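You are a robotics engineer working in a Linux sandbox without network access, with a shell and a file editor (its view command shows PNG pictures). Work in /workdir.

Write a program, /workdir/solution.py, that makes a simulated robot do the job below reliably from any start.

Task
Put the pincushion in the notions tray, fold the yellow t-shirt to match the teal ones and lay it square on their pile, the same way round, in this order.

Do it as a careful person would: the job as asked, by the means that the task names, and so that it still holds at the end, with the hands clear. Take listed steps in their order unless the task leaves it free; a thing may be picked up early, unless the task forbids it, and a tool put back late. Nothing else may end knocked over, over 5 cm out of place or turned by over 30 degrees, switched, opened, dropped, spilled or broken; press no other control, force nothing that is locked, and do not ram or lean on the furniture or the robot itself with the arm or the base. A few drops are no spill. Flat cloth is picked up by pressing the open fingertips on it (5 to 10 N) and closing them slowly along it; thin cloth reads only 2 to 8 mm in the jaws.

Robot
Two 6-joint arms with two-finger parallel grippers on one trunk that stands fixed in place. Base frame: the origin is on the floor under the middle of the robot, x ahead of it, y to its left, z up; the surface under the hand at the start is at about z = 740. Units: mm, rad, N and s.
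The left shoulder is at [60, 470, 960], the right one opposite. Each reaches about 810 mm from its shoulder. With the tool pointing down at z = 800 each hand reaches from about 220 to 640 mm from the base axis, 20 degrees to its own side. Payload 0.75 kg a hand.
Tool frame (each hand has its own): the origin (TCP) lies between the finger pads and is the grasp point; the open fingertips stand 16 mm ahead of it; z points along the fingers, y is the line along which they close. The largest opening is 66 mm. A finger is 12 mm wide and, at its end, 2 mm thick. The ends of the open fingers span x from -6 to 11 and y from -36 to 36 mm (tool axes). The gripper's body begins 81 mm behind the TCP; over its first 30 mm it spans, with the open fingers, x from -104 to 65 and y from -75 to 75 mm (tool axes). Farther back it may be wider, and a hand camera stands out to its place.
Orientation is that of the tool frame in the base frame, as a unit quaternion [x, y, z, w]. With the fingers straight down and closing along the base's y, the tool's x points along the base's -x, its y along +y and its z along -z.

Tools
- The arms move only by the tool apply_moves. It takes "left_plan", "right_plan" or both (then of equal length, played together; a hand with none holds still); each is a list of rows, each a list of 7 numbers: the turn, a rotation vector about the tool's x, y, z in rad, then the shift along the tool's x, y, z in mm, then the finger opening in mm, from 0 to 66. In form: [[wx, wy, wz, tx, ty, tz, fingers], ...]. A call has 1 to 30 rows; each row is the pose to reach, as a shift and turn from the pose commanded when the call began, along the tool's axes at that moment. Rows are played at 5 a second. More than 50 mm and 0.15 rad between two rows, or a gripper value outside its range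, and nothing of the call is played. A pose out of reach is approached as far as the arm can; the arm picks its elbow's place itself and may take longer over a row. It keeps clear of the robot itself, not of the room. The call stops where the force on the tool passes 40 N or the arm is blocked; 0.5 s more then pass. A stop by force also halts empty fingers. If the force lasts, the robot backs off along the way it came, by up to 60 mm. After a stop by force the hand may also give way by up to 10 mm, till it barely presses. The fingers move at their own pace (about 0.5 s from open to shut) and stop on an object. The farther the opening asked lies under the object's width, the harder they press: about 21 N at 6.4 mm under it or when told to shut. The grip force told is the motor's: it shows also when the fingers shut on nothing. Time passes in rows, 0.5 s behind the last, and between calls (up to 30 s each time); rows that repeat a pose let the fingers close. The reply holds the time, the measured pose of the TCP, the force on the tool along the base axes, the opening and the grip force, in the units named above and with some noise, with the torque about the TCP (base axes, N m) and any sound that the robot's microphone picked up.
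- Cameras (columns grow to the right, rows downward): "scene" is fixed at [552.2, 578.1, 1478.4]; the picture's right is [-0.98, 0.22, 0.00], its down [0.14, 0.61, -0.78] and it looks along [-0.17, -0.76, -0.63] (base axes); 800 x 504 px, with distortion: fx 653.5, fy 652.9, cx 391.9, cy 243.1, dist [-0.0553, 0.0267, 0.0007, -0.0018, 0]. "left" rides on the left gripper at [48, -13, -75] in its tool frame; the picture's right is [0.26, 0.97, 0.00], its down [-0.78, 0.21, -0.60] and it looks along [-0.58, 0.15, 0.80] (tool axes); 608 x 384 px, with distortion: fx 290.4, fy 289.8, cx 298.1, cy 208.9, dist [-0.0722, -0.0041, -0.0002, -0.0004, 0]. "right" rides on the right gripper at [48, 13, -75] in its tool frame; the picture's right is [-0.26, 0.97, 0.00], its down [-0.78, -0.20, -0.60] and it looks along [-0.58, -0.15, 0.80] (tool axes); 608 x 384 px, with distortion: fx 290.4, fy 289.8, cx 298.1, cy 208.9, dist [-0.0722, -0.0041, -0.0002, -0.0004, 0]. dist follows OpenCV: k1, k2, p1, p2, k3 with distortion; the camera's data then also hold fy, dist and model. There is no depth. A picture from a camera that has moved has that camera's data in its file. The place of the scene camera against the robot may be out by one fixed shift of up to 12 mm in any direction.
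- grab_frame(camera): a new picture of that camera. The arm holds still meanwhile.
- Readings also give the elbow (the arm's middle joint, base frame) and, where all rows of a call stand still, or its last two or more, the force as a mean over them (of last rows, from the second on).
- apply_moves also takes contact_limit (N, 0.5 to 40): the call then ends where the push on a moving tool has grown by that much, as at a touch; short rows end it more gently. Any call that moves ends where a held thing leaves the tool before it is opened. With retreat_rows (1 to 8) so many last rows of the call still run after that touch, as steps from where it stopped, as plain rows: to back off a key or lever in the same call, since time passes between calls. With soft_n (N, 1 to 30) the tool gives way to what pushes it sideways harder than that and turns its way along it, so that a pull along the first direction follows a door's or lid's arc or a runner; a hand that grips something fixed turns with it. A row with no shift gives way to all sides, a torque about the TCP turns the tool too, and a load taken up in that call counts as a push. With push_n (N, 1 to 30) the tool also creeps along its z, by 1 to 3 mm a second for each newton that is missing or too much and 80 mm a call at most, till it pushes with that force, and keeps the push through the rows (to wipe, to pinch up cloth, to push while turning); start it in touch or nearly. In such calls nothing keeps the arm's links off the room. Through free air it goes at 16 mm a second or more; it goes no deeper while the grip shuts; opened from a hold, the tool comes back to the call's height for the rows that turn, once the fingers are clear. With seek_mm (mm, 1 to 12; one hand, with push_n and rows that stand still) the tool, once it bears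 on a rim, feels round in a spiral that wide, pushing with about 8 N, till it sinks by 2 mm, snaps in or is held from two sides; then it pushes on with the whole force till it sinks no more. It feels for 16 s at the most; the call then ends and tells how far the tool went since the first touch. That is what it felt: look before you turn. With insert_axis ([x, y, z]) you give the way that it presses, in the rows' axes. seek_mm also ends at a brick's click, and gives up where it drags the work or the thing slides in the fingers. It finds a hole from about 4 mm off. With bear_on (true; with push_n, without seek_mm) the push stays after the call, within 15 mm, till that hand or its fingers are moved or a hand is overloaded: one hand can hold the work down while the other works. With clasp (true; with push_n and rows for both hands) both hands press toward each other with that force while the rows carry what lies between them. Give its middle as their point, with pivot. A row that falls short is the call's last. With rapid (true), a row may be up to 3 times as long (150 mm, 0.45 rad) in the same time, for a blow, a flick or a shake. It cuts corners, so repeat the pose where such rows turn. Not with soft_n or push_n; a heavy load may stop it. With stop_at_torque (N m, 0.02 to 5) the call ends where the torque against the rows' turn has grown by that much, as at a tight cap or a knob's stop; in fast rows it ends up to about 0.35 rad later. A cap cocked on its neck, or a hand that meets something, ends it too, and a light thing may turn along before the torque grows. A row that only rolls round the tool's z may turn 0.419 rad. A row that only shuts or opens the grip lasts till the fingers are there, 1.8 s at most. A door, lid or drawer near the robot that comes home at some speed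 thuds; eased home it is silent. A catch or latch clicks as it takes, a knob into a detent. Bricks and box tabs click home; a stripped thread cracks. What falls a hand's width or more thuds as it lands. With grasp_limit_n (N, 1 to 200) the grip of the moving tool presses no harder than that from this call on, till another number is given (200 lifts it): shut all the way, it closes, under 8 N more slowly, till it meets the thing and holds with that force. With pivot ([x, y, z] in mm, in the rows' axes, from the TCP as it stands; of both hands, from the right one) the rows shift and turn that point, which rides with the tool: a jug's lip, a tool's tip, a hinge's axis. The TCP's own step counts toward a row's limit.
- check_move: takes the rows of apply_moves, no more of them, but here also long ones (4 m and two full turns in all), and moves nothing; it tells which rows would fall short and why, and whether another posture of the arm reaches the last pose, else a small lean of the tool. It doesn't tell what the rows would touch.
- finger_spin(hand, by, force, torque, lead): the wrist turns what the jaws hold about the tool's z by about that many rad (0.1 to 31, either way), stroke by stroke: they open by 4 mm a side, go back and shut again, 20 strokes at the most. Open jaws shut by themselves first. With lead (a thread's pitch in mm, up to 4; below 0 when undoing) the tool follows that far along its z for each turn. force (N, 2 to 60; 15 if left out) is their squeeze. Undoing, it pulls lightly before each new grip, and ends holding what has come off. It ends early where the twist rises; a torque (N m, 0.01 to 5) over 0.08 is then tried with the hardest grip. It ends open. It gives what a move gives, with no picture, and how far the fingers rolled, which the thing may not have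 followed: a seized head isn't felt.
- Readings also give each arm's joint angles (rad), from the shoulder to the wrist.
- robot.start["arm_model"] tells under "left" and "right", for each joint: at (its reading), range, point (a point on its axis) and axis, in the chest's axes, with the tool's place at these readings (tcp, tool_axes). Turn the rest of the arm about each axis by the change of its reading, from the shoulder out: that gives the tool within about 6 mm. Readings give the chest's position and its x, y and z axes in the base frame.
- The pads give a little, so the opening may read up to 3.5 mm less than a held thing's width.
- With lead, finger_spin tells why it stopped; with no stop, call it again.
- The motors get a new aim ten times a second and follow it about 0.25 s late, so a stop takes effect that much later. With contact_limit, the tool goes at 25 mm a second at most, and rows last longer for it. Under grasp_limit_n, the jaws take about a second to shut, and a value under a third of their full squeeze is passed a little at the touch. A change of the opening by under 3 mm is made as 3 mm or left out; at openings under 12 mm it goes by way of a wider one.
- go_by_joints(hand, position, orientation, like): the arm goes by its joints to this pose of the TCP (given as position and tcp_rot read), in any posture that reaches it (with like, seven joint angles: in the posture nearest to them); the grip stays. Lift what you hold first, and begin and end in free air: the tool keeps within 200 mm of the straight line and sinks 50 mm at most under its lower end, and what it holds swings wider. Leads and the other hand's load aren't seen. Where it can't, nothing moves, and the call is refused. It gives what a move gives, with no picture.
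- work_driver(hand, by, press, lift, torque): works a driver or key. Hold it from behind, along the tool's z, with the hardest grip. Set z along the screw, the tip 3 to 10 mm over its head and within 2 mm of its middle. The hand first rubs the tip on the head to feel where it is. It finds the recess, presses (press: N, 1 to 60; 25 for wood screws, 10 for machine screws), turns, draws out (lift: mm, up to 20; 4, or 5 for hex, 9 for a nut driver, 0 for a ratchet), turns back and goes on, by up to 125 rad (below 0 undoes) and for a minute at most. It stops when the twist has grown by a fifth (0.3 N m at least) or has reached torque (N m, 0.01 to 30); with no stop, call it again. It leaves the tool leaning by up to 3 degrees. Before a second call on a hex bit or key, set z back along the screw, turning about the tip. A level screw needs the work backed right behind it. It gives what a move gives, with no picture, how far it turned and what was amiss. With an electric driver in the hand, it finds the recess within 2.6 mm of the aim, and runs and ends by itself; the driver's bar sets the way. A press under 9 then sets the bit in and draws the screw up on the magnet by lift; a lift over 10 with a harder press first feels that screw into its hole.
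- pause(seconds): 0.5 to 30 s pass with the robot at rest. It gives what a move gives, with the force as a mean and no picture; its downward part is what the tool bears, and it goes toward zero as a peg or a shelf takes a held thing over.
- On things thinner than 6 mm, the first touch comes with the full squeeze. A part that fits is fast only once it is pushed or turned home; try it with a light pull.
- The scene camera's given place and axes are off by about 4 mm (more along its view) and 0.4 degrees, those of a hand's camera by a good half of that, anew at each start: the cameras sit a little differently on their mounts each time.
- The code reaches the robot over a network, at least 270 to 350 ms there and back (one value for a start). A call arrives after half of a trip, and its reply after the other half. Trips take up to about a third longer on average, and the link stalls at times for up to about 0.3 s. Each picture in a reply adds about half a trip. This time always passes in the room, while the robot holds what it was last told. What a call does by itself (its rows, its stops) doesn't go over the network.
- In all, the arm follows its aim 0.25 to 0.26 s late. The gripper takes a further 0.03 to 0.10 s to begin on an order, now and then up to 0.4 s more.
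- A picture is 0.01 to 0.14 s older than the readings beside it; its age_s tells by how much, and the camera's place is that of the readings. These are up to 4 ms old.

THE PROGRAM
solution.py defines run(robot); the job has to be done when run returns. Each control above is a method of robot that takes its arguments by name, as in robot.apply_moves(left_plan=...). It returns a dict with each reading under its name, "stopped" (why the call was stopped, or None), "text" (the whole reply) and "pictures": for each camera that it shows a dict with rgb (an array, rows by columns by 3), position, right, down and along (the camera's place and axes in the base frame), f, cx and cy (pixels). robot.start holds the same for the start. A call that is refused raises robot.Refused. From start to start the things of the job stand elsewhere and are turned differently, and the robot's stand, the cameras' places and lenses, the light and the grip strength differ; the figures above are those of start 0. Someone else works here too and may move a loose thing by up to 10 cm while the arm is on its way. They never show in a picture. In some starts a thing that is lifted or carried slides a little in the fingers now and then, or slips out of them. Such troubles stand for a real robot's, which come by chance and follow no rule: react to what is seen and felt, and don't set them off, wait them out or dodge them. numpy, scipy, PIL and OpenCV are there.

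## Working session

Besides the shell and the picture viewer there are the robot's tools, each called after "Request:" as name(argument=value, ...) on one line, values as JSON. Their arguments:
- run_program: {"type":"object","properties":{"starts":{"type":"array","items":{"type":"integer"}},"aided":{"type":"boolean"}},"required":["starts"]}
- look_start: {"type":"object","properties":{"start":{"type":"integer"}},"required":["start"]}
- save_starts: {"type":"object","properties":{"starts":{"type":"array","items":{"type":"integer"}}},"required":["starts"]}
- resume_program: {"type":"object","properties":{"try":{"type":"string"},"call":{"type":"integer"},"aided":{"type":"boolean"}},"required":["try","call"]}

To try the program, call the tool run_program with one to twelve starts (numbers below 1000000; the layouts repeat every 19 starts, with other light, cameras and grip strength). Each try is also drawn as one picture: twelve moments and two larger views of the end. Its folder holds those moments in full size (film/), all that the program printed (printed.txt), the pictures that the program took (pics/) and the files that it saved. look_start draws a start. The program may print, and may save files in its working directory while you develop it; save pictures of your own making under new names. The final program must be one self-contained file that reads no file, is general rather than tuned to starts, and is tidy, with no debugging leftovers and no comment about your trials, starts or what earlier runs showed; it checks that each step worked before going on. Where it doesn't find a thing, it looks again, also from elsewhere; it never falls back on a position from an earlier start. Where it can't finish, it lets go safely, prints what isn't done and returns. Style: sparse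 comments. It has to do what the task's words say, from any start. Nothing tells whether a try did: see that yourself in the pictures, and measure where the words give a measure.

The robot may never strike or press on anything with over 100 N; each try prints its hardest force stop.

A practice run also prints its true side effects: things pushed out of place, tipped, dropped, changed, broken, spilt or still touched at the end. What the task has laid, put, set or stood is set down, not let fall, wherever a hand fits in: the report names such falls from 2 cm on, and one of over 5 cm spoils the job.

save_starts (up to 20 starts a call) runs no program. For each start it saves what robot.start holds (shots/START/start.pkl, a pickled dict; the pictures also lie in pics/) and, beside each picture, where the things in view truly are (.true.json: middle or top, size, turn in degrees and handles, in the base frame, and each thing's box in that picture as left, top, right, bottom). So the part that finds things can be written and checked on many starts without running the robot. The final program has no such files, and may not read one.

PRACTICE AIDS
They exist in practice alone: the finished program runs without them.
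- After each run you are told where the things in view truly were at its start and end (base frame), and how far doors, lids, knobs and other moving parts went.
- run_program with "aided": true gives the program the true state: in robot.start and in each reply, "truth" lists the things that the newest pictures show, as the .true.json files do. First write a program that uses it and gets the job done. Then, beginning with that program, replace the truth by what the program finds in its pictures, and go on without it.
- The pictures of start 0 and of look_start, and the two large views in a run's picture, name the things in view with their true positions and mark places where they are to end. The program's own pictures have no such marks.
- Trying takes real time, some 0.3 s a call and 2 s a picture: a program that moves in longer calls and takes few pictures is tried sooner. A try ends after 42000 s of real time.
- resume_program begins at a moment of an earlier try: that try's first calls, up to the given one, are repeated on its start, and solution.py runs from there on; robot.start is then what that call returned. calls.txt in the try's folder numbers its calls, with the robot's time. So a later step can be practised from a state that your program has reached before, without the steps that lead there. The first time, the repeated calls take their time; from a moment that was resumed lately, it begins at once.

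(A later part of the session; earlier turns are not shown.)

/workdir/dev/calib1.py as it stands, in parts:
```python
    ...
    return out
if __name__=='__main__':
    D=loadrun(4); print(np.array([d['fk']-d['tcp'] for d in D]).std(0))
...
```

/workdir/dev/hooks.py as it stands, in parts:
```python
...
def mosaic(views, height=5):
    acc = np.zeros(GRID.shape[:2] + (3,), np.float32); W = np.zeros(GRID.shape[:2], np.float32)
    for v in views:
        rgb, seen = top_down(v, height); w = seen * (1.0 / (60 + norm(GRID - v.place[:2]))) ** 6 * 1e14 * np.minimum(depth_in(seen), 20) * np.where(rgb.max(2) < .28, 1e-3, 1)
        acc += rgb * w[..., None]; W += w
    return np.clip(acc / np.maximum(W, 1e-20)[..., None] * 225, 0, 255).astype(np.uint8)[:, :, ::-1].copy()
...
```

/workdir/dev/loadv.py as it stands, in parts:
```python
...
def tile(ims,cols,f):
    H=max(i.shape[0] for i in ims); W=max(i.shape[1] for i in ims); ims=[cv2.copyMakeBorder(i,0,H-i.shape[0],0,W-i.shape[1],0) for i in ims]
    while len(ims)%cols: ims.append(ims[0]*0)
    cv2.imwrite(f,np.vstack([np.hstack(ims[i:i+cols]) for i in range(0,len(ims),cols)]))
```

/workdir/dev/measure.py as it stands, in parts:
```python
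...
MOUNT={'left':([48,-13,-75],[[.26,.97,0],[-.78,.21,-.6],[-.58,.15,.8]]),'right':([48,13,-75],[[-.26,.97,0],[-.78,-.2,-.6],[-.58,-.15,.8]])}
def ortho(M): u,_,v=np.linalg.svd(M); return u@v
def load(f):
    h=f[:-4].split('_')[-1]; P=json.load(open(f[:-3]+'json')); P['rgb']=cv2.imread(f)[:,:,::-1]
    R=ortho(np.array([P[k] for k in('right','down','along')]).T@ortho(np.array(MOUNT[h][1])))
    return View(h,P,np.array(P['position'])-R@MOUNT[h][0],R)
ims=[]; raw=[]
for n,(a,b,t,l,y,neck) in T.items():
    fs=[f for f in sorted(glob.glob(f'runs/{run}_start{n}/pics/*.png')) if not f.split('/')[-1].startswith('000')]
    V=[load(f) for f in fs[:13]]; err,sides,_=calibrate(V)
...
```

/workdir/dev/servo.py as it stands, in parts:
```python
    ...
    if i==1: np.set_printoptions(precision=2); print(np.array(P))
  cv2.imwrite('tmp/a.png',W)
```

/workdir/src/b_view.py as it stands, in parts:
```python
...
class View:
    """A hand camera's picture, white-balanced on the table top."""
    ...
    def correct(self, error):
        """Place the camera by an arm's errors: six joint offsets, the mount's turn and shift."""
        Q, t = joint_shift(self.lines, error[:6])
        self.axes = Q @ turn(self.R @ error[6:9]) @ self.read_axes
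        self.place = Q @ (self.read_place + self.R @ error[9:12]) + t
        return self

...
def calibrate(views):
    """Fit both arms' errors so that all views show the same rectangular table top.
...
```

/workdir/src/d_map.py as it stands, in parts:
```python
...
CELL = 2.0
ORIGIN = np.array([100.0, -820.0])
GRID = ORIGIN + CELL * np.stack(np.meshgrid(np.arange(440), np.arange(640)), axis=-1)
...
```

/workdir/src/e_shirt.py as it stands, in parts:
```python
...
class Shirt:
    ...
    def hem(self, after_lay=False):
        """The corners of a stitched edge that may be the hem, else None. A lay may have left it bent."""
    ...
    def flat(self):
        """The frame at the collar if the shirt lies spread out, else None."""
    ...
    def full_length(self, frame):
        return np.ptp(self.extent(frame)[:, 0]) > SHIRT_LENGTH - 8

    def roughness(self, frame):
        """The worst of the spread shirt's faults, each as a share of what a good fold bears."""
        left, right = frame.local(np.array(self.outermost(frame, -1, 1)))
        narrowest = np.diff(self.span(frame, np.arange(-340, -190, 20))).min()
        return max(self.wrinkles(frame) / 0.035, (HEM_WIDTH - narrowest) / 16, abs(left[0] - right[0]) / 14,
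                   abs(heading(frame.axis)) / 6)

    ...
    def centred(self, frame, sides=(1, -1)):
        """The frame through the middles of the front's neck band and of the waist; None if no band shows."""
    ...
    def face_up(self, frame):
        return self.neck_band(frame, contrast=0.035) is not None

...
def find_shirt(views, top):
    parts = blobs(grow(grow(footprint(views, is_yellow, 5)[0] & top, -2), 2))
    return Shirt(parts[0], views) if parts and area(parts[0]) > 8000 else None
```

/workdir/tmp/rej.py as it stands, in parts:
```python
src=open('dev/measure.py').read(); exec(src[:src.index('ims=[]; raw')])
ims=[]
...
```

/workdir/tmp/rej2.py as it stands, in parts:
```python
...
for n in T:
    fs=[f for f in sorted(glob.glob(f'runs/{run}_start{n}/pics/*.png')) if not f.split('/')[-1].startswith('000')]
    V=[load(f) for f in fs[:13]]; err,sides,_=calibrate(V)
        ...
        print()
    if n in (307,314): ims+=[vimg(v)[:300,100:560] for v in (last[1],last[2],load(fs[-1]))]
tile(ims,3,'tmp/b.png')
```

View /workdir/tmp/m040.png

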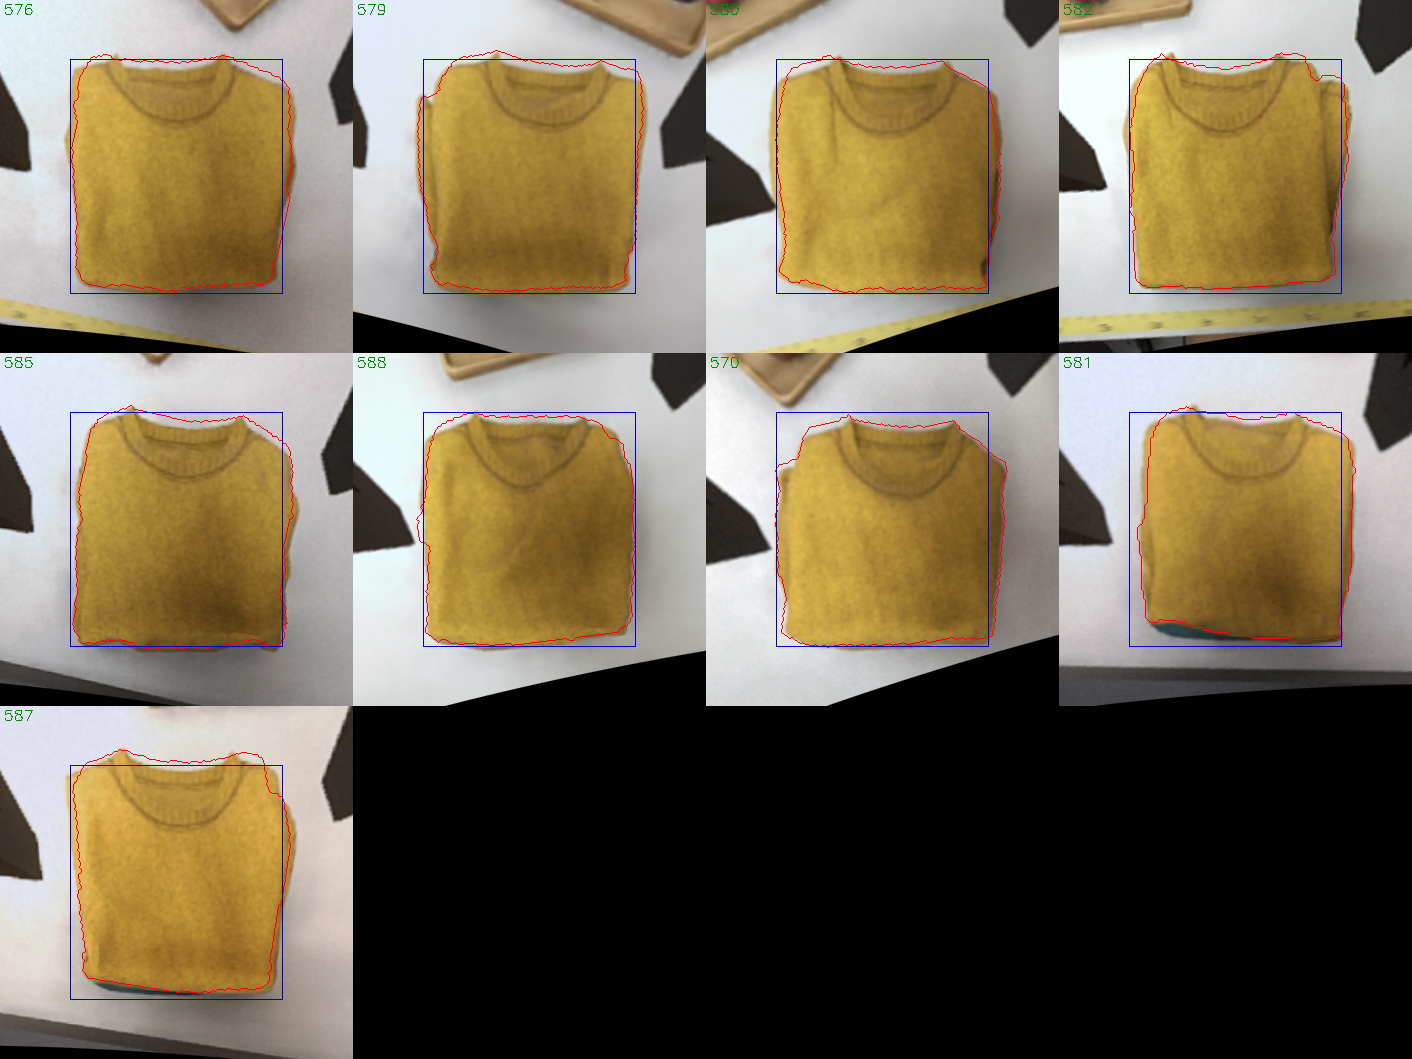

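View /workdir/runs/040_start573/film.png

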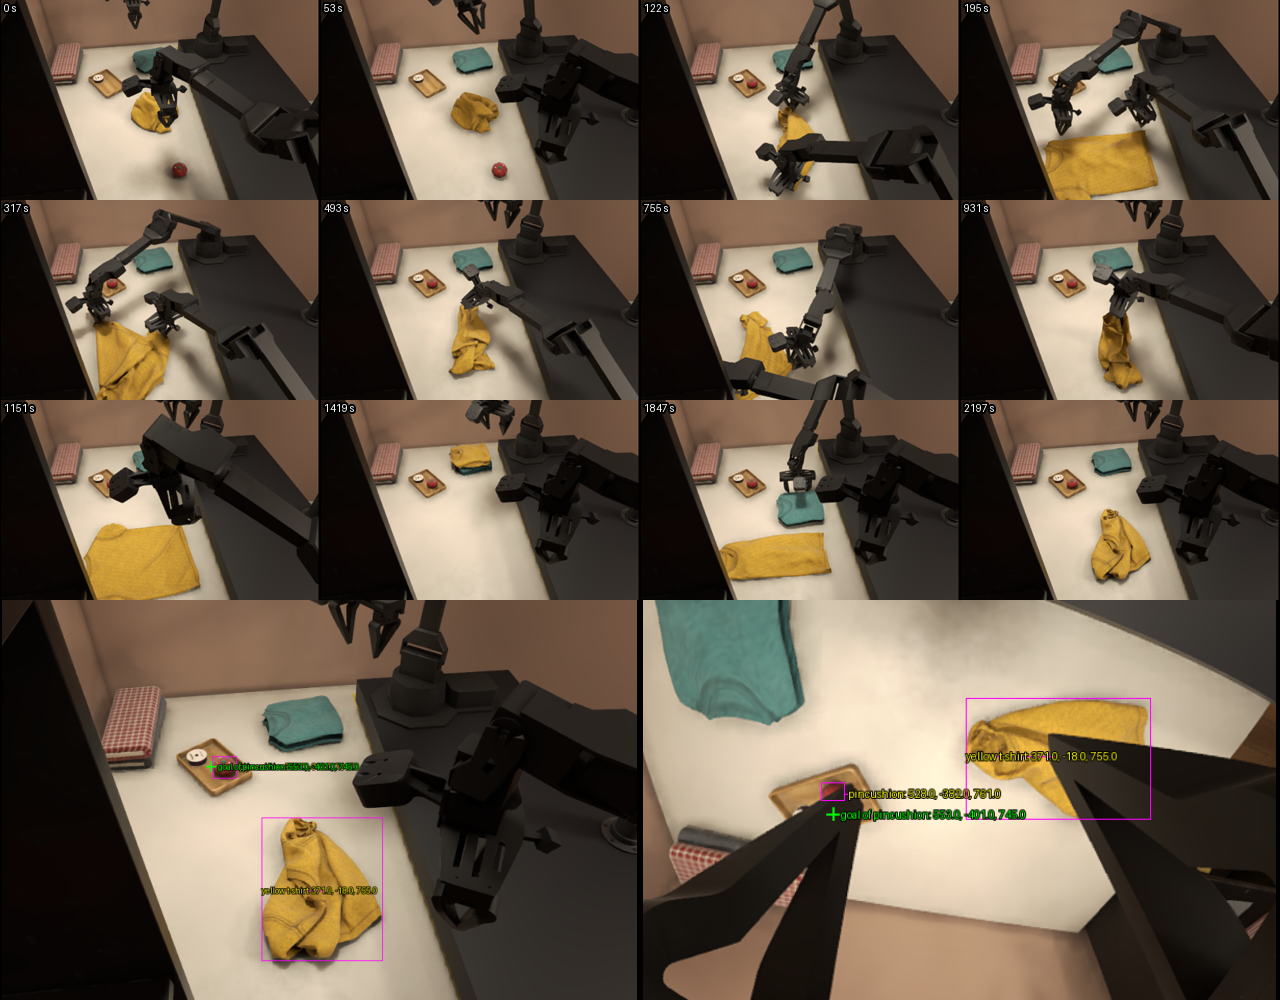

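```bash
cd /workdir && cat src/f_job.py
```

```text
# ---------------------------------------------------------------- the job

# Fingertip place, yaw and lean toward that yaw, for pictures of the table's borders.
SURVEY = {
    "left": [((290, 190, 1065), 0, -20), ((440, 150, 985), 10, 20), ((360, 170, 1095), -70, 5),
             ((330, 60, 950), -115, -15), ((290, -10, 965), -40, 0)],
    "right": [((320, -400, 1095), 30, -15), ((460, -330, 1135), -30, 15), ((300, -410, 985), -40, -20),
              ((330, -400, 1015), 80, -25), ((310, -120, 1055), 110, -20), ((410, -60, 965), 70, 25)],
}
OVERLOOK = {"left": way((329, 178, 1137), -3, (-18, -11), OPEN), "right": way((345, -142, 1150), -19, (-19, 21), OPEN)}
ASIDE = {hand: way((260, 260 * SIGN[hand], 1100), -30 * SIGN[hand], None, OPEN) for hand in HANDS}
CLEAR, PRESS, CLOTH = 135.0, 10.0, 3.0
LAYS = 70
# The untidiness that is put up with at each further fold.
BEARABLE = (1.0, 1.0, 1.0, 1.1, 1.2, 1.3)

# Each side's fold line, from the middle, at the shoulder and at the hem; the folds slacken when the shirt is lifted.
FOLD_LINE = {"right": (73.0, 86.0), "left": (79.0, 81.0)}
SHOULDER_GRIP, TOP_HALF = -55.0, 194.0
FOLD_GRIP, FOLD_LEAN = 48.0, {"left": 30.0, "right": -18.0}
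# Steps inward from a fold line, and heights.
SIDE_PATH = {"right": [(40, 90), (125, 180), (146, 148), (55, 55), (10, 18), (-22, 11)],
             "left": [(40, 80), (120, 158), (135, 135), (55, 55), (12, 18), (-18, 11)]}
# Places along the pile, heights and mm a row; the stroke also has the opening and a step outward.
PILE_PATH = [(111, 222, 15), (21, 150, 15), (-42, 88, 15), (-69, 60, 12)]
STROKE = [(-69, 61, 12, 44), (-69, 62, 12, 44), (-69, 63, 12, 44), (-104, 64, 8, 44, 14), (-112, 110, 15, 44, 18)]


def other(hand):
    return HANDS[hand == "left"]


class Job:
    def __init__(self, robot):
        self.rig = Rig(robot)
        self.sides = self.top = self.tray = self.pile = None
        self.grip_height, self.misses, self.lays_left = 0.0, 0, LAYS
        self.lay_offset = np.array([6.0, 3.0])

    # ------------------------------------------------------------ looking

    def survey(self):
        """Calibrate the arms on the table's borders, and find the tray and the pile."""
        rig, views = self.rig, []
        rig.move({hand: [ASIDE[hand]] for hand in HANDS})
        for hand in HANDS:
            rig.settle(hand)
        for swing in (0, 15, -15):
            for hand in HANDS:
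                for tip, yaw, lean in SURVEY[hand]:
                    rig.move({hand: [way(tip, yaw + swing * SIGN[hand], lean * toward(yaw))]})
                    views.append(rig.view(hand))
                rig.move({hand: [ASIDE[hand]]})
            views += self.overlook()
            fit = calibrate(views)
            if fit is not None and fit[2] > 500:
                break
        else:
            raise Failed("the table's borders were not found")
        rig.error, self.sides = fit[:2]
        near, far, right, left = self.sides
        rig.shelf = np.array([near + 270, left])
        self.top = ((GRID > [near + 3, right + 8]) & (GRID < [far - 8, left - 2])).all(axis=-1)
        self.tray = self.search("the notions tray", find_tray, views)
        self.pile = self.search("the teal pile", find_pile, views)

    def rise(self, hand, height):
        aim = self.rig.aim[hand]
        return way((*aim[:2], max(aim[2], TABLE + height)), lean=aim[4:6])

    def withdraw(self, *hands):
        self.rig.move({hand: [self.rise(hand, CLEAR), ASIDE[hand]] for hand in hands})

    def overlook(self):
        self.rig.move({hand: [self.rise(hand, 70), OVERLOOK[hand]] for hand in HANDS})
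        for hand in HANDS:
            self.rig.settle(hand)
        return [self.rig.view(hand) for hand in HANDS]

    def look_at(self, hand, xy, height, yaw=None):
        """A picture with the place in the clear part of the view, just ahead of the fingers."""
        yaw = heading(outward(hand, xy)) if yaw is None else yaw
        lean = -12 * toward(yaw)
        for back in np.arange(0.0, 200.0, 10.0):
            tip = at(xy - (0.3 * height + back) * toward(yaw), height)
            tip[0] = max(tip[0], 230.0)
            found = least_lean(hand, tip, yaw, lean, outward(hand, tip))
            if found is not None and norm(found - lean) < 12 + back / 5:
                break
        self.rig.move({hand: [self.rise(hand, CLEAR), way(tip, yaw, lean, OPEN)]})
        self.rig.settle(hand)
        return self.rig.view(hand)

    def search(self, name, find, views, among=True):
        """Find a thing in the views or, failing that, in closer ones of the whole table."""
        found = find(views, self.top & among)
        if found is None:
            near, far, right, left = self.sides
            views = []
            self.withdraw(*HANDS)
            for hand, places in (("left", [left - 180]), ("right", [left - 480, right + 220])):
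                views += [self.look_at(hand, np.array([x, y]), 320) for y in places for x in (near + 170, far - 220)]
                self.withdraw(hand)
            found = find(views, self.top & among)
        if found is None:
            raise Failed(f"{name} was not found")
        return found

    def see_shirt(self):
        return self.search("the yellow t-shirt", find_shirt, self.overlook(), ~self.tray.mask(5))

    def see_pile(self):
        self.withdraw("left")
        for height, yaws in ((300, (0, 50)), (330, (-20, 25)), (360, (10, 70))):
            views = [self.look_at("right", self.pile.centre, height, yaw) for yaw in yaws]
            self.pile = self.search("the teal pile", find_pile, views)
            if pile_sized(self.pile, 12):
                break
        return self.pile

    def see_stack(self):
        """The outline of the shirt on the pile, whatever the height of its parts; None if it isn't there."""
        self.withdraw("left")
        views = [self.look_at("right", self.pile.point(along, across), 330, yaw)
                 for along, across, yaw in ((20, 110, -20), (70, 40, 20), (0, -20, 60))]
        hull = np.any([footprint(views, is_yellow, height)[0] for height in range(28, 77, 8)], axis=0)
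        parts = blobs(grow(grow(hull & self.top & self.pile.mask(150) & ~self.tray.mask(), -4), 2))
        return Shirt(parts[0], views) if parts else None

    # ------------------------------------------------------------ pincushion

    def cushion_pose(self, hand, xy):
        """The most nearly upright yaw and lean at which the hand gets around the pincushion; else None."""
        away = heading(outward(hand, xy))
        for swing, tilt in sorted(product(range(-90, 91, 15), range(-40, 71, 4)), key=lambda o: abs(o[0]) / 6 + abs(o[1])):
            yaw, lean = away + swing, tilt * toward(away + swing)
            R = tool(yaw, lean)
            tips = at(xy, CUSHION_HEIGHT / 2) + np.outer([14, -64], R[:, 2])
            if all(reachable(hand, tip, R) for tip in tips) and self.rig.into_shelf(way(tips[0], yaw, lean)) < 0:
                return yaw, lean
        return None

    def take_cushion(self, hand, xy, floor):
        rig = self.rig
        for _ in range(4):
            pose = self.cushion_pose(hand, xy)
            if pose is None:
                return False
            yaw, lean = pose
            along = tool(yaw, lean)[:, 2]
            grip = at(xy, floor + CUSHION_HEIGHT / 2) + 11 * along
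            over = grip - 75 * along
            rig.move({hand: [self.rise(hand, CLEAR), way(at(over, CLEAR), yaw, lean, OPEN), way(over, yaw, lean)]})
            seen = find_cushion([rig.view(hand)], self.top, floor)
            if seen is None:
                return False
            shift, xy = seen - xy, seen
            if norm(shift) < 12:
                break
        else:
            return False
        grip[:2] += shift
        stop = rig.move({hand: [way(grip - 40 * along, yaw, lean, step=20), way(grip, yaw, lean, step=8), way(opening=30)]})
        self.grip_height = rig.tip(hand)[2] - TABLE - floor
        if not stop and 38 < rig.opening(hand) < 60 and self.grip_height < 0.7 * CUSHION_HEIGHT:
            return True
        rig.move({hand: [way(opening=OPEN), self.rise(hand, CLEAR)]})
        return False

    def set_cushion(self, hand, xy, floor):
        """Carry the pincushion there, and open only once it is down."""
        rig, out = self.rig, outward(hand, xy)
        goal = at(xy, floor + self.grip_height - 1)
        tilt = np.clip(rig.aim[hand][4:6] @ toward(rig.aim[hand][3]), -15, 20)
        lean = least_lean(hand, goal, heading(out), tilt * out, out)
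        if lean is None:
            raise Failed("the pincushion's place is out of reach")
        goal += 11 * tool(heading(out), lean)[:, 2] * [1, 1, 0]
        for _ in range(3):
            over = [self.rise(hand, CLEAR), way(at(goal, CLEAR), heading(out), lean), way(goal + 35 * UP, lean=lean)]
            if not rig.move({hand: over}):
                off = np.clip(rig.tip(hand) - rig.aim[hand][:3], -8, 8)
                rig.move({hand: [way(goal - off, lean=lean, step=7)]})
            if rig.opening(hand) < 38:
                return
            if norm(rig.tip(hand) - goal) < 18:
                self.release([hand], 64)
                return
        raise Failed("the pincushion could not be set down")

    def relay_spot(self, views):
        """A free place that both hands reach."""
        taken = footprint(views, is_yellow, 10)[0] | self.pile.mask() | self.tray.mask()
        free = grow(self.top, -35) & ~grow(taken & self.top, 62) & (GRID[..., 0] > 285)
        strain = np.maximum(norm(GRID - SHOULDER["right"][:2]), norm(GRID - SHOULDER["left"][:2]) - 20)
        return GRID[free][np.argmin(strain[free])]

    def see_tray(self):
        self.withdraw("left")
        views = [self.look_at("right", self.tray.centre, 230)]
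        self.tray = self.search("the notions tray", find_tray, views, self.tray.mask(120))
        return views

    def put_cushion_away(self):
        for _ in range(8):
            views = self.see_tray()
            spot, xy = free_spot(views, self.tray), find_cushion(views, self.tray.mask(30), TRAY_FLOOR)
            if xy is not None and lookup(self.tray.mask(-22), xy) > 0.5:
                return
            views = self.overlook()
            xy = self.search("the pincushion", find_cushion, views)
            hand, floor, relay = "right", TRAY_FLOOR, self.relay_spot(views)
            left, right = (self.cushion_pose(side, xy) for side in HANDS)
            if left and (not right or norm(right[1]) > 32 and norm(relay - xy) > 25):
                hand, spot, floor = "left", relay, 0.0
            self.withdraw(other(hand))
            if self.take_cushion(hand, xy, self.floor(xy)):
                self.set_cushion(hand, spot, floor)
        raise Failed("the pincushion is not in the tray")

    # ------------------------------------------------------------ handling cloth

    def floor(self, xy):
        """The height of what stands under a place."""
        return PILE_TOP if self.pile and lookup(self.pile.mask(), xy[:2]) > 0.5 else 0.0

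    def free_right(self, x_from, x_to):
        """The right bound of the free table between two distances from the robot."""
        taken = (self.pile.mask(6) | self.tray.mask()) & (GRID[..., 0] > x_from) & (GRID[..., 0] < x_to)
        return GRID[taken][:, 1].max(initial=self.sides[2])

    def hold_point(self, shirt, corner):
        """A place near the corner where the fingertips meet cloth and no edge; deeper in after a miss."""
        room = grow(self.top, -8) & ~self.tray.mask(32) & ~self.pile.mask(32) | self.pile.mask(-25)
        places = GRID[room & (shirt.depth > 6)]
        if not len(places):
            raise Failed("the t-shirt has no place to take hold of")
        return places[np.argmin(norm(places - shirt.inset(corner, 11 + 5 * min(self.misses, 4))))]

    def grip(self, hand, xy, yaw=None, opening=30.0):
        """A pose with both fingertips on the cloth, turned from yaw only as far as reach demands; else None."""
        tip, away = at(xy, self.floor(xy)), heading(outward(hand, xy))
        yaw = away if yaw is None else yaw
        for share in np.linspace(0, 1, 9):
            facing = yaw + share * wrap(away - yaw)
            lean = least_lean(hand, tip, facing, np.zeros(2), toward(facing))
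            if lean is not None and norm(lean) < 24 + 24 * share:
                return way(tip, facing, lean, opening)
        return None

    def holding(self, hand):
        return self.rig.aim[hand][6] < 1 and 0.8 < self.rig.opening(hand) < 25

    def pinch(self, grips, clear=60.0):
        """Press the open fingertips down and shut them along the cloth. Lets go unless all hold."""
        def pose(hand, height, step, gap=1.0):
            grip = grips[hand]
            if height < 0:
                # The arm is stiffer near its shoulder.
                height *= np.clip(norm(grip[:2] - SHOULDER[hand][:2]) / 430, 0.75, 1) ** 2
            shift = np.append(0.5 * min(height, 0) * outward(hand, grip), height + gap * finger_drop(grip))
            return way(grip[:3] + shift, grip[3], grip[4:6], gap * grip[6], step)

        if any(grip is None for grip in grips.values()):
            return False
        over = {hand: [self.rise(hand, clear), pose(hand, clear, 45), pose(hand, 22, 20)] for hand in grips}
        shut = {hand: [pose(hand, -PRESS, 5)] + [pose(hand, 0.4 * k - PRESS, 5, gap)
                                                 for k, gap in enumerate((1, 0.8, 0.6, 0.4, 0, 0, 0))]
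                for hand in grips}
        held = False
        if not self.rig.move(over):
            held = not self.rig.move(shut) and all(map(self.holding, grips))
            for hand, grip in grips.items():
                if not self.floor(grip):
                    self.rig.touched(hand, CLOTH)
        self.misses = 0 if held else self.misses + 1
        if not held:
            self.release(grips)
        return held

    def release(self, hands, opening=34.0):
        aims = self.rig.aim
        self.rig.move({hand: [way(aims[hand][:3] + lift * UP, lean=aims[hand][4:6], opening=opening, step=20)
                              for lift in (1, 2, 4, 50)] for hand in hands})

    def carry(self, ways):
        """Move pinched cloth. If that fails, what is still held is laid on the free table."""
        rig = self.rig
        if not rig.move(ways) and all(map(self.holding, ways)):
            return True
        hands = [hand for hand in ways if self.holding(hand)]
        if len(hands) < len(ways):
            self.release([hand for hand in ways if hand not in hands])
            self.withdraw(*(hand for hand in ways if hand not in hands))
        if hands:
            middle = np.mean([rig.aim[hand][:2] for hand in hands], axis=0)
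            shift = np.clip(middle, [320, 30], [480, 110]) - middle
            spots = {hand: rig.aim[hand][:2] + shift for hand in hands}
            rig.move({hand: [self.rise(hand, CLEAR), way((*spots[hand], max(rig.aim[hand][2], TABLE + CLEAR))),
< truncated lines 300-321 >
...120) + margin, -190), min(self.sides[3] - 50, 290)
            start, end = (left, right) if hand == "left" else (right + 20, 190)
            if self.carry({hand: [self.rise(hand, 160), way(at((x + 20, start), 530)), way(at((x, end), 28))]}):
                self.release([hand])

    def pair_grips(self, shirt, corners, hem):
        """Grips for both hands at two corners, each for the hand that is nearer; else None."""
        points = min(permutations([self.hold_point(shirt, corner) for corner in corners]),
                     key=lambda pair: max(norm(point - SHOULDER[hand][:2]) for hand, point in zip(HANDS, pair)))
        grips = {hand: self.grip(hand, point, -15 * SIGN[hand] if hem else None) for hand, point in zip(HANDS, points)}
        apart = points[0] - points[1]
        return grips if norm(apart) > 175 and apart[1] > -70 and all(g is not None for g in grips.values()) else None

    def shake_out(self, grips, hem):
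        """Hang the pinched shirt taut and lay it down, from the hem toward the robot, else away from it.

        Returns where it was let go, or None."""
        apart = norm(grips["left"][:2] - grips["right"][:2])
        gap = min(apart + 45, HEM_WIDTH - 12) if hem else min(apart + 20, 430)
        start, end, high, touch = (700, max(self.sides[0] + 20, 262), 400, 400) if hem else (290, 590, 380, 325)
        x, y = (grips["left"][0] + grips["right"][0]) / 2, np.clip(self.free_right(430, 640) + 215, 30, 50)

        def pose(hand, x, width, height):
            return way(at((x, y + SIGN[hand] * width / 2), height), -20 * SIGN[hand])

        lift = {hand: [self.rise(hand, 40), pose(hand, x, max(min(apart, gap) - 20, 185), 200),
                       pose(hand, (x + start) / 2, gap, high + 20), pose(hand, start, gap, high)] for hand in HANDS}
        lay = {hand: [pose(hand, start, gap, touch), pose(hand, end + 0.06 * (start - end), gap - 3, 28),
                      pose(hand, end, gap - 8, 13)] for hand in HANDS}
        if not self.carry(lift) or not self.carry(lay):
            return None
        held = [self.rig.tip(hand)[:2] for hand in HANDS]
        self.release(HANDS)
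        return held

    @staticmethod
    def next_lay(shirt, frame, lays, held):
        """The kind of lay that brings the shirt on, and the corners to hold for it."""
        if frame and shirt.full_length(frame) and not shirt.face_up(frame):
            # Strung out by this sleeve, a shirt that lies face down comes to lie face up.
            return "line", shirt.outermost(frame, 0.3, 1)[0]
        hem = shirt.outermost(frame, -1, 1) if frame else shirt.hem(bool(held))
        if len(lays) > 10:
            return "line", None
        if hem and lays[-1:] == ["hem"] and max(hem[0][0], hem[1][0]) < 340:
            return "sleeves", shirt.outermost(Box((0, 0), toward(0)), 0.3, 1)
        if hem:
            return "hem", hem
        ends = held and shirt.trailing_pair(held, min if lays[-3:] == ["ends"] * 3 else max) or shirt.ends()
        if norm(ends[0] - ends[1]) > (270 if held else 330) and lays[-5:] != ["ends"] * 5:
            return "ends", ends
        return "line", None

    def spread(self):
        """Lay the shirt flat, face up, with its collar away from the robot. Returns it and its frame."""
        lays, held, bearable = [], None, 1.0
        while self.lays_left:
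            shirt = self.see_shirt()
            frame = shirt.flat()
            front = frame and shirt.full_length(frame) and shirt.face_up(frame) and shirt.centred(frame)
            if front and lays[-1:] == ["hem"]:
                if shirt.roughness(front) < bearable:
                    return shirt, front
                bearable = min(bearable + 0.2, 1.8)
            self.lays_left -= 1
            kind, corners = self.next_lay(shirt, frame, lays, held)
            grips = kind != "line" and self.misses < 3 and self.pair_grips(shirt, corners, kind == "hem")
            if not grips:
                self.string_out(shirt, corners if kind == "line" else None)
                lays, held = [], None
            elif self.pinch(grips, 80):
                held = self.shake_out(grips, kind == "hem")
                lays.append(kind if held else "lost")
        raise Failed("the t-shirt could not be spread out")

    # ------------------------------------------------------------ folding

    def tuck_side(self, shirt, frame, side):
        """Lift the shirt along a fold line, so that the side hangs, and lay it down onto that side."""
        sign, yaw, (upper, lower) = SIGN[side], heading(frame.axis), FOLD_LINE[side]
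        hem = max(shirt.extent(frame)[0, 0] + 22, (283 - frame.point(0, sign * lower)[0]) / frame.axis[0])
        places = {side: (SHOULDER_GRIP, upper), other(side): (hem, lower)}
        yaws = {side: yaw, other(side): yaw - 18 * sign}
        grips = {hand: self.grip(hand, frame.point(u, sign * v), yaws[hand], 28) for hand, (u, v) in places.items()}

        def pose(hand, inward, height):
            u, v = places[hand]
            if hand != side:
                inward, height = max(0.88 * inward, -8), 0.88 * height + 1.5
            return way(at(frame.point(u + (3 if hand == side else -3), sign * (v - inward)), height), step=30)

        if not any(self.pinch(grips) for _ in range(3)):
            return False
        if not self.carry({hand: [self.rise(hand, 12)] + [pose(hand, *step) for step in SIDE_PATH[side]] for hand in HANDS}):
            return False
        self.release(HANDS, 30)
        return True

    def fold_sides(self, shirt, frame):
        """Tuck both sides under. Returns the strip and its frame; if it isn't even, undoes it and returns None."""
        if not self.tuck_side(shirt, frame, "right"):
            return None
        shirt = self.see_shirt()
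        fitted, miss = shirt.fit(NECKLINE + flank("left"), frame)
        fitted = shirt.centred(fitted, [1])
        if miss < 12 and fitted and shirt.tucked(fitted, [0]):
            done, shirt = self.tuck_side(shirt, fitted, "left"), self.see_shirt()
            fitted = done and shirt.centred(fitted)
            if fitted and shirt.tucked(fitted, [0, 1]) and shirt.full_length(fitted) and abs(heading(fitted.axis)) < 9:
                return shirt, fitted
        self.string_out(shirt, frame.point(-10, -90))
        return None

    # ------------------------------------------------------------ onto the pile

    def beside(self, shirt):
        """A place right of the shirt that the pile gets to along an arc, and where both hands reach over it."""
        (x, y), yaw = self.pile.centre, heading(self.pile.axis)
        cloth = GRID[shirt.mask & (GRID[..., 0] < 520)][:, 1].min()
        run = max(cloth - 110 - y, 1.0)
        tray = GRID[self.tray.mask() & (GRID[..., 1] > cloth - 240)][:, 0].min(initial=1000)
        wanted = min(max(365, self.sides[0] + 125), tray - 120)
        turned = np.clip(2 * np.degrees(np.arctan2(x - wanted, run)) - yaw, -2, 10)
        turned = np.clip(turned, yaw - run / 9, yaw + run / 9)
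        x -= run * np.tan(np.radians(yaw + turned) / 2)
        x += np.clip(wanted - x, -0.1 * run, 0.1 * run)
        return Box((x, y + run - abs(turned)), toward(turned), PILE_LENGTH, PILE_WIDTH)

    def slide_pile(self, goal):
        """Push the pile by its side, with both fingertips, along an arc to the goal."""
        rig, start, yaw = self.rig, self.pile, heading(self.pile.axis)
        swing = wrap(heading(goal.axis) - yaw)
        chord = Box(start.centre, toward(yaw + swing / 2))
        ahead, across = chord.local(goal.centre)
        sign, slant = np.sign(across), np.clip(ahead / abs(across), -0.3, 0.3)

        def place(share):
            bulge = across * np.radians(swing) * share * (1 - share) / 2
            return Box(chord.point(share * ahead + bulge, share * across), toward(yaw + share * swing), PILE_LENGTH, PILE_WIDTH)

        def pose(share, gap, height, step):
            box = place(share)
            point = box.point(-slant * PILE_WIDTH / 2 - 4, -sign * (PILE_WIDTH / 2 + gap))
            return way(at(point, height), heading(box.axis) + 90 * sign, 14 * min(sign, 0) * left_of(box.axis), OPEN, step)

        gap = 20 if sign > 0 else 40
        self.withdraw("left")
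        stop = rig.move({"right": [self.rise("right", CLEAR), pose(0, gap, CLEAR, 45), pose(0, gap, 7, 25)]})
        if not stop and rig.tip("right")[2] < TABLE + 15:
            rig.move({"right": [pose(0, 6, 7, 8)] + [pose(share, 6, 7, 15) for share in (0.25, 0.5, 0.75, 1, 1)]})
            share = np.clip((chord.local(rig.tip("right")[:2])[1] + sign * (PILE_WIDTH / 2 + 6)) / across, 0, 1)
            self.pile = place(share)
            rig.move({"right": [pose(share, gap, 9, 12)]})
        rig.move({"right": [self.rise("right", CLEAR)]})

    def fetch_pile(self, shirt):
        """Bring the pile beside the shirt: where it stands, only one hand reaches over it."""
        for _ in range(3):
            goal = self.beside(shirt)
            if goal.centre[1] - self.pile.centre[1] < 20:
                return
            self.slide_pile(goal)
            self.see_pile()
        raise Failed("the pile could not be brought within reach")

    def return_pile(self, home):
        """Slide the pile back to where it stood. Under the folded shirt, it is told by the shirt's outline."""
        for _ in range(3):
            if abs(home.local(self.pile.centre)[1]) < 20:
                break
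            self.slide_pile(home)
            stack = self.see_stack()
            if not stack or not (stack.mask & self.pile.mask()).any():
                self.see_pile()
            elif pile_sized(box := Box.around(stack.mask, near=self.pile.axis), 45):
                self.pile = box
        if norm(self.pile.centre - home.centre) > 45 or abs(wrap(heading(self.pile.axis) - heading(home.axis))) > 25:
            raise Failed("the pile is not back in its place")

    def at_fold(self, hand, frame, along, height, step=30.0, opening=None, wider=0.0):
        """A hand beside the frame's middle line, closing along it and leaning away from the other hand."""
        point = frame.point(along, SIGN[hand] * (FOLD_GRIP + wider))
        lean = -FOLD_LEAN[hand] * left_of(frame.axis) - [0.55 * max(275 - point[0], 0), 0]
        return way(at(point, height), heading(frame.axis) + 90 * SIGN[hand], lean, opening, step)

    def lay_on_pile(self, shirt, frame):
        """Lift the strip across its middle, so that it hangs double, and lay it on the pile from the collar back."""
        along, pile = shirt.extent(frame)[1, 0] - TOP_HALF, Box(self.pile.point(*self.lay_offset), self.pile.axis)
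        self.rig.move({"right": [self.rise("right", CLEAR), OVERLOOK["right"]]})
        # A wide bite takes in the tucked sides too, so that they don't fall open.
        if not any(self.pinch({hand: self.at_fold(hand, frame, along, 0, 45, 64) for hand in HANDS}) for _ in range(3)):
            return False
        lift = [(frame, along, 12), (frame, along + 30, 130), (frame, along + 60, 255), (pile, 126, 255, 25)]
        for steps in (lift, [(pile, *step) for step in PILE_PATH]):
            if not self.carry({hand: [self.at_fold(hand, *step) for step in steps] for hand in HANDS}):
                return False
        # The opened fingers stroke the pinched ridge flat.
        stroke = {hand: np.array([self.at_fold(hand, pile, *step) for step in STROKE]) for hand in HANDS}
        for ways in stroke.values():
            ways[:, 2] += [finger_drop(aim) for aim in ways]
        self.rig.move(stroke)
        return True

    def pat_side(self, along, across):
        """Push cloth that hangs over the pile's side back in, with the flat of the fingers."""
        side = np.sign(across)

        def pose(out, height, step):
            point = self.pile.point(np.clip(along, -55, 50), side * out)
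            return way(at(point, height), heading(self.pile.axis) - 90 * side, None, 26, step)

        wide, flush = abs(across) + 26, PILE_WIDTH / 2 + 4
        steps = [(wide, CLEAR, 45), (wide, 26, 25), (flush, 26, 6), (flush, 26, 6), (wide, 28, 12), (wide, CLEAR, 45)]
        self.rig.move({"right": [self.rise("right", CLEAR)] + [pose(*step) for step in steps]})

    def square_up(self):
        """Pat the laid shirt's sides flush with the pile. Returns how untidy it then lies."""
        for pats_left in (3, 2, 1, 0):
            stack = self.see_stack()
            if not stack:
                return np.inf
            along, across = max(self.pile.local(stack.rim), key=lambda point: abs(point[1]))
            if not pats_left or not 7 < abs(across) - PILE_WIDTH / 2 < 30:
                break
            self.pat_side(along, across)
        self.lay_offset -= 0.4 * np.clip(stack.extent(self.pile).mean(axis=0), -12, 12)
        return stack.untidiness(self.pile)

    def clear_pile(self, margin):
        """Take the shirt off the pile, by its left shoulder, and well away from it."""
        for _ in range(6):
            shirt = self.see_shirt()
            if not (shirt.mask & self.pile.mask(45)).any():
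                return
            self.string_out(shirt, self.pile.point(68, 52), HANDS[::-1], margin)
        raise Failed("the t-shirt could not be taken off the pile for another fold")

    def pile_up(self, shirt, frame, home):
        """Fetch the pile, lay the strip on it and slide it back. Returns how untidy the shirt lies."""
        if abs(heading(self.pile.axis)) > 50:
            raise Failed("the hands can't lay the t-shirt the way round that the pile lies")
        try:
            self.fetch_pile(shirt)
            fault = self.square_up() if self.lay_on_pile(shirt, frame) else np.inf
            if fault > 4:
                self.clear_pile(150)
                self.see_pile()
            return fault
        finally:
            self.let_go()
            self.return_pile(home)

    def stack_shirt(self):
        """Fold the shirt onto the pile; if it doesn't come out neat, take it off and fold it anew."""
        home = None
        for bearable in BEARABLE:
            if home:
                self.clear_pile(70)
            strip = None
            while not strip:
                strip = self.fold_sides(*self.spread())
            self.see_pile()
            if not home or norm(home.centre - self.pile.centre) > 45:
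                home = self.pile
            if self.pile_up(*strip, home) < bearable:
                return
        raise Failed("the t-shirt did not come out neat")

    def let_go(self):
        """Set down what is held, and take the hands away."""
        rig = self.rig
        aims = {hand: rig.aim[hand] for hand in HANDS if rig.opening(hand) > rig.aim[hand][6] + 0.8 and rig.aim[hand][6] < 34}
        if aims:
            rig.move({hand: [way(at(aim, 10 + self.floor(aim)), lean=aim[4:6], step=15)] for hand, aim in aims.items()})
            self.release(aims, OPEN)
        self.withdraw(*HANDS)
```

```bash
cd /workdir && cat dev/loadv.py; cat src/e_shirt.py | head -90; cat > tmp/true040x.py <<'E'
T={573:0}
E
sed -e "s/if n in (307,314)/if 0/" -e '$d' -e "s#runs/{run}_#runs/{run[:3]}_#" tmp/rej2.py > tmp/rej3.py; python3 tmp/rej3.py 040x
```

```text
import pickle,glob,sys
exec(''.join(open(f).read() for f in sorted(glob.glob('/workdir/src/[a-y]_*.py'))))
_h=open('/workdir/dev/hooks.py').read(); exec(_h[_h.index('def mosaic'):_h.index('def shot')]); exec(_h[_h.index('def show'):_h.index('class Spy')])
np.set_printoptions(suppress=True,linewidth=200,precision=1)
def loadv(f):
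    d=pickle.load(open(f,'rb')); v=View.__new__(View); v.__dict__.update(d); v.rgb=cv2.imdecode(d['jpg'],1).astype(np.float32)/180
    m=np.zeros(v.rgb.shape[:2],np.uint8)
    for o in FINGERS[v.hand]: cv2.fillPoly(m,[np.array(o)],1)
    v.clear=m==0; return v
def views(run,ns=None): return [loadv(f) for f in sorted(glob.glob(run+'/v[0-9]*.pkl')) if ns is None or int(f.split('/')[-1][1:4]) in ns]
def vimg(v): return np.clip(v.rgb*220,0,255).astype(np.uint8)[:,:,::-1].copy()
def tile(ims,cols,f):
    H=max(i.shape[0] for i in ims); W=max(i.shape[1] for i in ims); ims=[cv2.copyMakeBorder(i,0,H-i.shape[0],0,W-i.shape[1],0) for i in ims]
    while len(ims)%cols: ims.append(ims[0]*0)
    cv2.imwrite(f,np.vstack([np.hstack(ims[i:i+cols]) for i in range(0,len(ims),cols)]))
# ---------------------------------------------------------------- the shirt's shape

# Points on the flat shirt's outline, along and across it from the middle of its top edge.
NECKLINE = [(u, side * v) for u, v in ((0, 0), (3, 25), (7, 45), (-5, 65)) for side in (1, -1)]
SHOULDER_SEAM = [(-18, 85), (-32, 105)]
SIDE_SEAM = [(u, 140) for u in range(-200, -321, -20)]
HEM_WIDTH, SHIRT_LENGTH, NECK_DEPTH = 283.0, 372.0, 60.0


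def flank(hand):
    return [(u, SIGN[hand] * v) for u, v in SHOULDER_SEAM + SIDE_SEAM]


class Shirt:
    """The yellow cloth as some views show it."""

    def __init__(self, mask, views):
        self.mask, self.views = mask, views
        self.rim = outline(mask)
        self.depth = (depth_in(mask) - depth_in(~mask)).astype(float)
        disc = cv2.getStructuringElement(cv2.MORPH_ELLIPSE, (25, 25)).astype(np.float32)
        self.bluntness = lookup(cv2.filter2D(mask.astype(np.float32), -1, disc / disc.sum()), self.rim)

    def inset(self, point, depth):
        cloth = GRID[self.mask]
        apart = norm(cloth - point)
        return point + depth * unit(cloth[apart < apart.min() + 40].mean(axis=0) - point)

    def tip(self):
        """The point that sticks out farthest from the bulk."""
        bulk = grow(grow(self.mask, -44), 44)
        out = lookup(depth_in(~bulk), self.rim) if bulk.any() else norm(self.rim - self.rim.mean(axis=0))
        return self.rim[np.argmax(out + 0.1 * self.rim[:, 1])]

    def ends(self):
        apart = norm(self.rim[:, None] - self.rim)
        return self.rim[list(np.unravel_index(apart.argmax(), apart.shape))]

    def corners(self):
        bluntness = self.bluntness + 1e-7 * np.arange(len(self.rim))
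        return self.rim[(bluntness == ndimage.minimum_filter1d(bluntness, 31, mode="wrap")) & (bluntness < 0.435)]

    def trailing_pair(self, held, pick=max):
        """After a lay: the corner that hung lowest, and the held point farthest from it (or nearest)."""
        line = Box(np.mean(held, axis=0), unit(held[1] - held[0]))
        behind = line.local(self.rim)[:, 1] * np.sign(line.local(GRID[self.mask])[:, 1].mean())
        lowest = self.rim[np.argmax(behind - 200 * self.bluntness)]
        mate = pick(held, key=lambda point: norm(point - lowest))
        near = norm(self.rim - mate) < 60
        if not near.any():
            return None
        return lowest, self.rim[near][np.argmax(norm(self.rim[near] - lowest))]

    def hem(self, after_lay=False):
        """The corners of a stitched edge that may be the hem, else None. A lay may have left it bent."""
        seams, edges = seam_map(self.views, is_yellow, 3), []
        for a, b in permutations(self.corners(), 2):
            edge, length = Box((a + b) / 2, unit(b - a)), norm(b - a)
            shortest, roundest = (0.62, 38) if after_lay and edge.axis[1] < -0.97 else (0.78, 24)
            if not shortest * HEM_WIDTH < length < 1.06 * HEM_WIDTH:
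                continue
            along = length * np.linspace(-0.42, 0.42, 30)
            bulge = lookup(self.depth, edge.point(along))
            uneven = np.abs(np.polyval(np.polyfit(along, bulge, 2), along) - bulge).max()
            behind = lookup(self.mask, edge.point(along[:, None], np.arange(25, 80, 10)))
            beside = lookup(self.mask, edge.point(np.array([[-1], [1]]) * (length / 2 + 45), np.arange(0, 50, 10)))
            stitching = lookup(seams, edge.point(along[:, None], np.arange(7, 17, 2) - bulge[:, None])).max(axis=1)
            if (-24 < bulge.min() and bulge.max() < roundest and uneven < 9 and behind.mean() > 0.93
                    and beside.mean() < 0.15 and (np.percentile(stitching, [20, 50]) > [0.016, 0.027]).all()):
                edges.append((a, b))
        return max(edges, key=lambda edge: norm(edge[0] - edge[1]), default=None)

    def fit(self, points, frame):
        """The frame near the given one that brings the points onto the outline, and how far they miss it."""
        along, across = np.array(points, float).T

        def moved(x):
            return Box(frame.centre + x[:2], toward(heading(frame.axis) + x[2] / 3))

        fit = optimize.least_squares(lambda x: lookup(self.depth, moved(x).point(along, across)), np.zeros(3),
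                                     loss="soft_l1", f_scale=5, x_scale=10, max_nfev=25)
        return moved(fit.x), np.sqrt((fit.fun ** 2).mean())

    def flat(self):
        """The frame at the collar if the shirt lies spread out, else None."""
        if area(self.mask) < 0.8 * HEM_WIDTH * SHIRT_LENGTH:
            return None
        middle, points = GRID[self.mask].mean(axis=0), NECKLINE + flank("left") + flank("right")
        frame, miss = min((self.fit(points, Box(middle + 175 * toward(angle), toward(angle)))
                           for angle in range(0, 360, 30)), key=lambda found: found[1])
573 shirt looks 88
   1.39 over b/r/f/l [-4.  3. 12. -3.] |
   1.11 over b/r/f/l [-6.  3. 16. -3.] |
```

```bash
cd /workdir && sed -n 296,324p src/f_job.py; sed -n '/def mosaic/,/def shot/p' dev/hooks.py; ls dev tmp/*.py | head -120
```

```text
            middle = np.mean([rig.aim[hand][:2] for hand in hands], axis=0)
            shift = np.clip(middle, [320, 30], [480, 110]) - middle
            spots = {hand: rig.aim[hand][:2] + shift for hand in hands}
            rig.move({hand: [self.rise(hand, CLEAR), way((*spots[hand], max(rig.aim[hand][2], TABLE + CLEAR))),
                             way(at(spots[hand], 25 + self.floor(spots[hand])))] for hand in hands})
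            self.release(hands)
        return False

    # ------------------------------------------------------------ spreading the shirt

    def string_out(self, shirt, corner=None, hands=HANDS, margin=50.0):
        """Hang the shirt from one point and lay it across the table in a line, with that point last."""
        if corner is None or self.misses > 1:
            corner = shirt.ends()[self.misses % 2] if self.misses > 1 else shirt.tip()
        if self.misses % 4 == 3:
            hands = hands[::-1]
        for point in (self.hold_point(shirt, corner), self.hold_point(shirt, GRID[shirt.mask].mean(axis=0))):
            hand = next((hand for hand in hands if self.grip(hand, point) is not None), None)
            if hand:
                break
        else:
            raise Failed("the t-shirt is out of reach")
        self.withdraw(other(hand))
        if self.pinch({hand: self.grip(hand, point)}, CLEAR):
            x = max(self.sides[0] + 130, 370)
            right, left = max(self.free_right(0, x + 120) + margin, -190), min(self.sides[3] - 50, 290)
            start, end = (left, right) if hand == "left" else (right + 20, 190)
            if self.carry({hand: [self.rise(hand, 160), way(at((x + 20, start), 530)), way(at((x, end), 28))]}):
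                self.release([hand])
def mosaic(views, height=5):
    acc = np.zeros(GRID.shape[:2] + (3,), np.float32); W = np.zeros(GRID.shape[:2], np.float32)
    for v in views:
        rgb, seen = top_down(v, height); w = seen * (1.0 / (60 + norm(GRID - v.place[:2]))) ** 6 * 1e14 * np.minimum(depth_in(seen), 20) * np.where(rgb.max(2) < .28, 1e-3, 1)
        acc += rgb * w[..., None]; W += w
    return np.clip(acc / np.maximum(W, 1e-20)[..., None] * 225, 0, 255).astype(np.uint8)[:, :, ::-1].copy()
def shot(job, name, marks=(), views=None, height=5, box=(170, 770, -290, 370), lines=()):
tmp/allst.py
tmp/c1.py
tmp/e.py
tmp/ev39.py
tmp/f1.py
tmp/f2.py
tmp/ff.py
tmp/fr.py
tmp/g1.py
tmp/h.py
tmp/h1.py
tmp/h2.py
tmp/h3.py
tmp/hooks_022.py
tmp/k1.py
tmp/k2.py
tmp/lay.py
tmp/n1.py
tmp/notch.py
tmp/p1.py
tmp/p2.py
tmp/pe.py
tmp/q.py
tmp/rej.py
tmp/rej2.py
tmp/rej3.py
tmp/s1.py
tmp/s2.py
tmp/sol_y4.py
tmp/solution_035.py
tmp/solution_037.py
tmp/solution_038.py
tmp/sp.py
tmp/sp2.py
tmp/state.py
tmp/t.py
tmp/t1.py
tmp/t2.py
tmp/t3.py
tmp/tn.py
tmp/true035.py
tmp/true037.py
tmp/true038.py
tmp/true039.py
tmp/true040.py
tmp/true040x.py
tmp/u1.py
tmp/v.py
tmp/v313.py
tmp/x.py
tmp/z.py

dev:
build.sh
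calib1.py
calib2.py
cam.py
close.py
cmp.py
crop.py
dataset.py
design.py
design2.py
ds.py
e1.py
e2.py
e3.py
ends.py
endview.py
fake.py
final.py
folds.py
hang.py
hooks.py
kin.py
layouts.py
lib0.py
loadv.py
measure.py
mkres.py
mont.py
path.py
r1.py
res.py
rows.py
seq.py
servo.py
servo2.py
sheet.py
shirts.py
sim2.py
stacks.py
state.py
stg.py
t1.py
tcal.py
tcol.py
tmap.py
x1.py
x2.py
x3.py
x4.py
x5.py
x6.py
y1.py
y2.py
y3.py
y4.py
y5.py
y6.py
z0.py
z1.py
z2.py
```

```bash
cd /workdir && cat > dev/looks.py <<'E'
# python3 dev/looks.py RUN START from to : the shirt as each overlook saw it; caches views in keep/
src=open('dev/measure.py').read(); exec(src[:src.index('run=sys')]); exec(src[src.index('MOUNT='):src.index('ims=[]; raw')]); import os,re
run,n=sys.argv[1],int(sys.argv[2]); lo,hi=map(int,sys.argv[3:5]) if len(sys.argv)>3 else (0,999)
os.makedirs('keep',exist_ok=True); cache=f'keep/{run}_{n}.pkl'
if not os.path.exists(cache):
    fs=[f for f in sorted(glob.glob(f'runs/{run}_start{n}/pics/*.png')) if not f.split('/')[-1].startswith('000')]
    V=[load(f) for f in fs[:13]]; err,sides,_=calibrate(V)
    pickle.dump((err,sides,[(f,json.load(open(f[:-3]+'json')),cv2.imencode('.jpg',cv2.imread(f),[1,96])[1]) for f in fs]),open(cache,'wb'))
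err,sides,P=pickle.load(open(cache,'rb'))
def get(i):
    f,p,j=P[i]; h=f[:-4].split('_')[-1]; p=dict(p); p['rgb']=(cv2.imread(f) if os.path.exists(f) else cv2.imdecode(j,1))[:,:,::-1]
    R=ortho(np.array([p[k] for k in('right','down','along')]).T@ortho(np.array(MOUNT[h][1])))
    return View(h,p,np.array(p['position'])-R@MOUNT[h][0],R).correct(err[h])
top=((GRID>[sides[0]+3,sides[2]+8])&(GRID<[sides[1]-8,sides[3]-2])).all(axis=-1)
hs=''.join(f[:-4].split('_')[-1][0] for f,_,_ in P); idx=[m.start() for m in re.finditer('lr',hs) if m.start()>=16]
if __name__=='__main__' and 'NOSHOW' not in globals():
  print('sides',np.round(sides)); ims=[]
  for k,i in list(enumerate(idx))[lo:hi]:
    W=[get(i),get(i+1)]; S=find_shirt(W,top); im=mosaic(W); t=f'{k} c{P[i][0].split("/")[-1][:3]}'
    px=lambda p:tuple(np.int32((np.array(p)-ORIGIN)/CELL))
    if S:
        fr=S.flat(); cv2.polylines(im,[np.int32((S.rim-ORIGIN)/CELL)],True,(0,0,255),1)
        if fr:
            fl,fu=S.full_length(fr),S.face_up(fr); c=fl and fu and S.centred(fr); t+=' F'+'L'*int(fl)+'U'*int(fu)+(f' {S.roughness(c):.2f}' if c else '')
        else:
            h=S.hem(True)
            if h: cv2.line(im,px(h[0]),px(h[1]),(255,0,0),3)
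    a,b=px((170,-300)),px((770,370)); im=im[a[1]:b[1],a[0]:b[0]].transpose(1,0,2)[::-1,::-1].copy(); im=cv2.resize(im,(196,176),interpolation=cv2.INTER_AREA)
    cv2.putText(im,t,(2,12),0,.42,(0,130,0),1); ims.append(im)
  tile(ims,8,'tmp/a.png')
E
python3 dev/looks.py 040 573 0 48; cp tmp/a.png tmp/a1.png; python3 dev/looks.py 040 573 48 96;  cp tmp/a.png tmp/a2.png
```

```text
sides [ 173.  835. -741.  266.]
sides [ 173.  835. -741.  266.]
```

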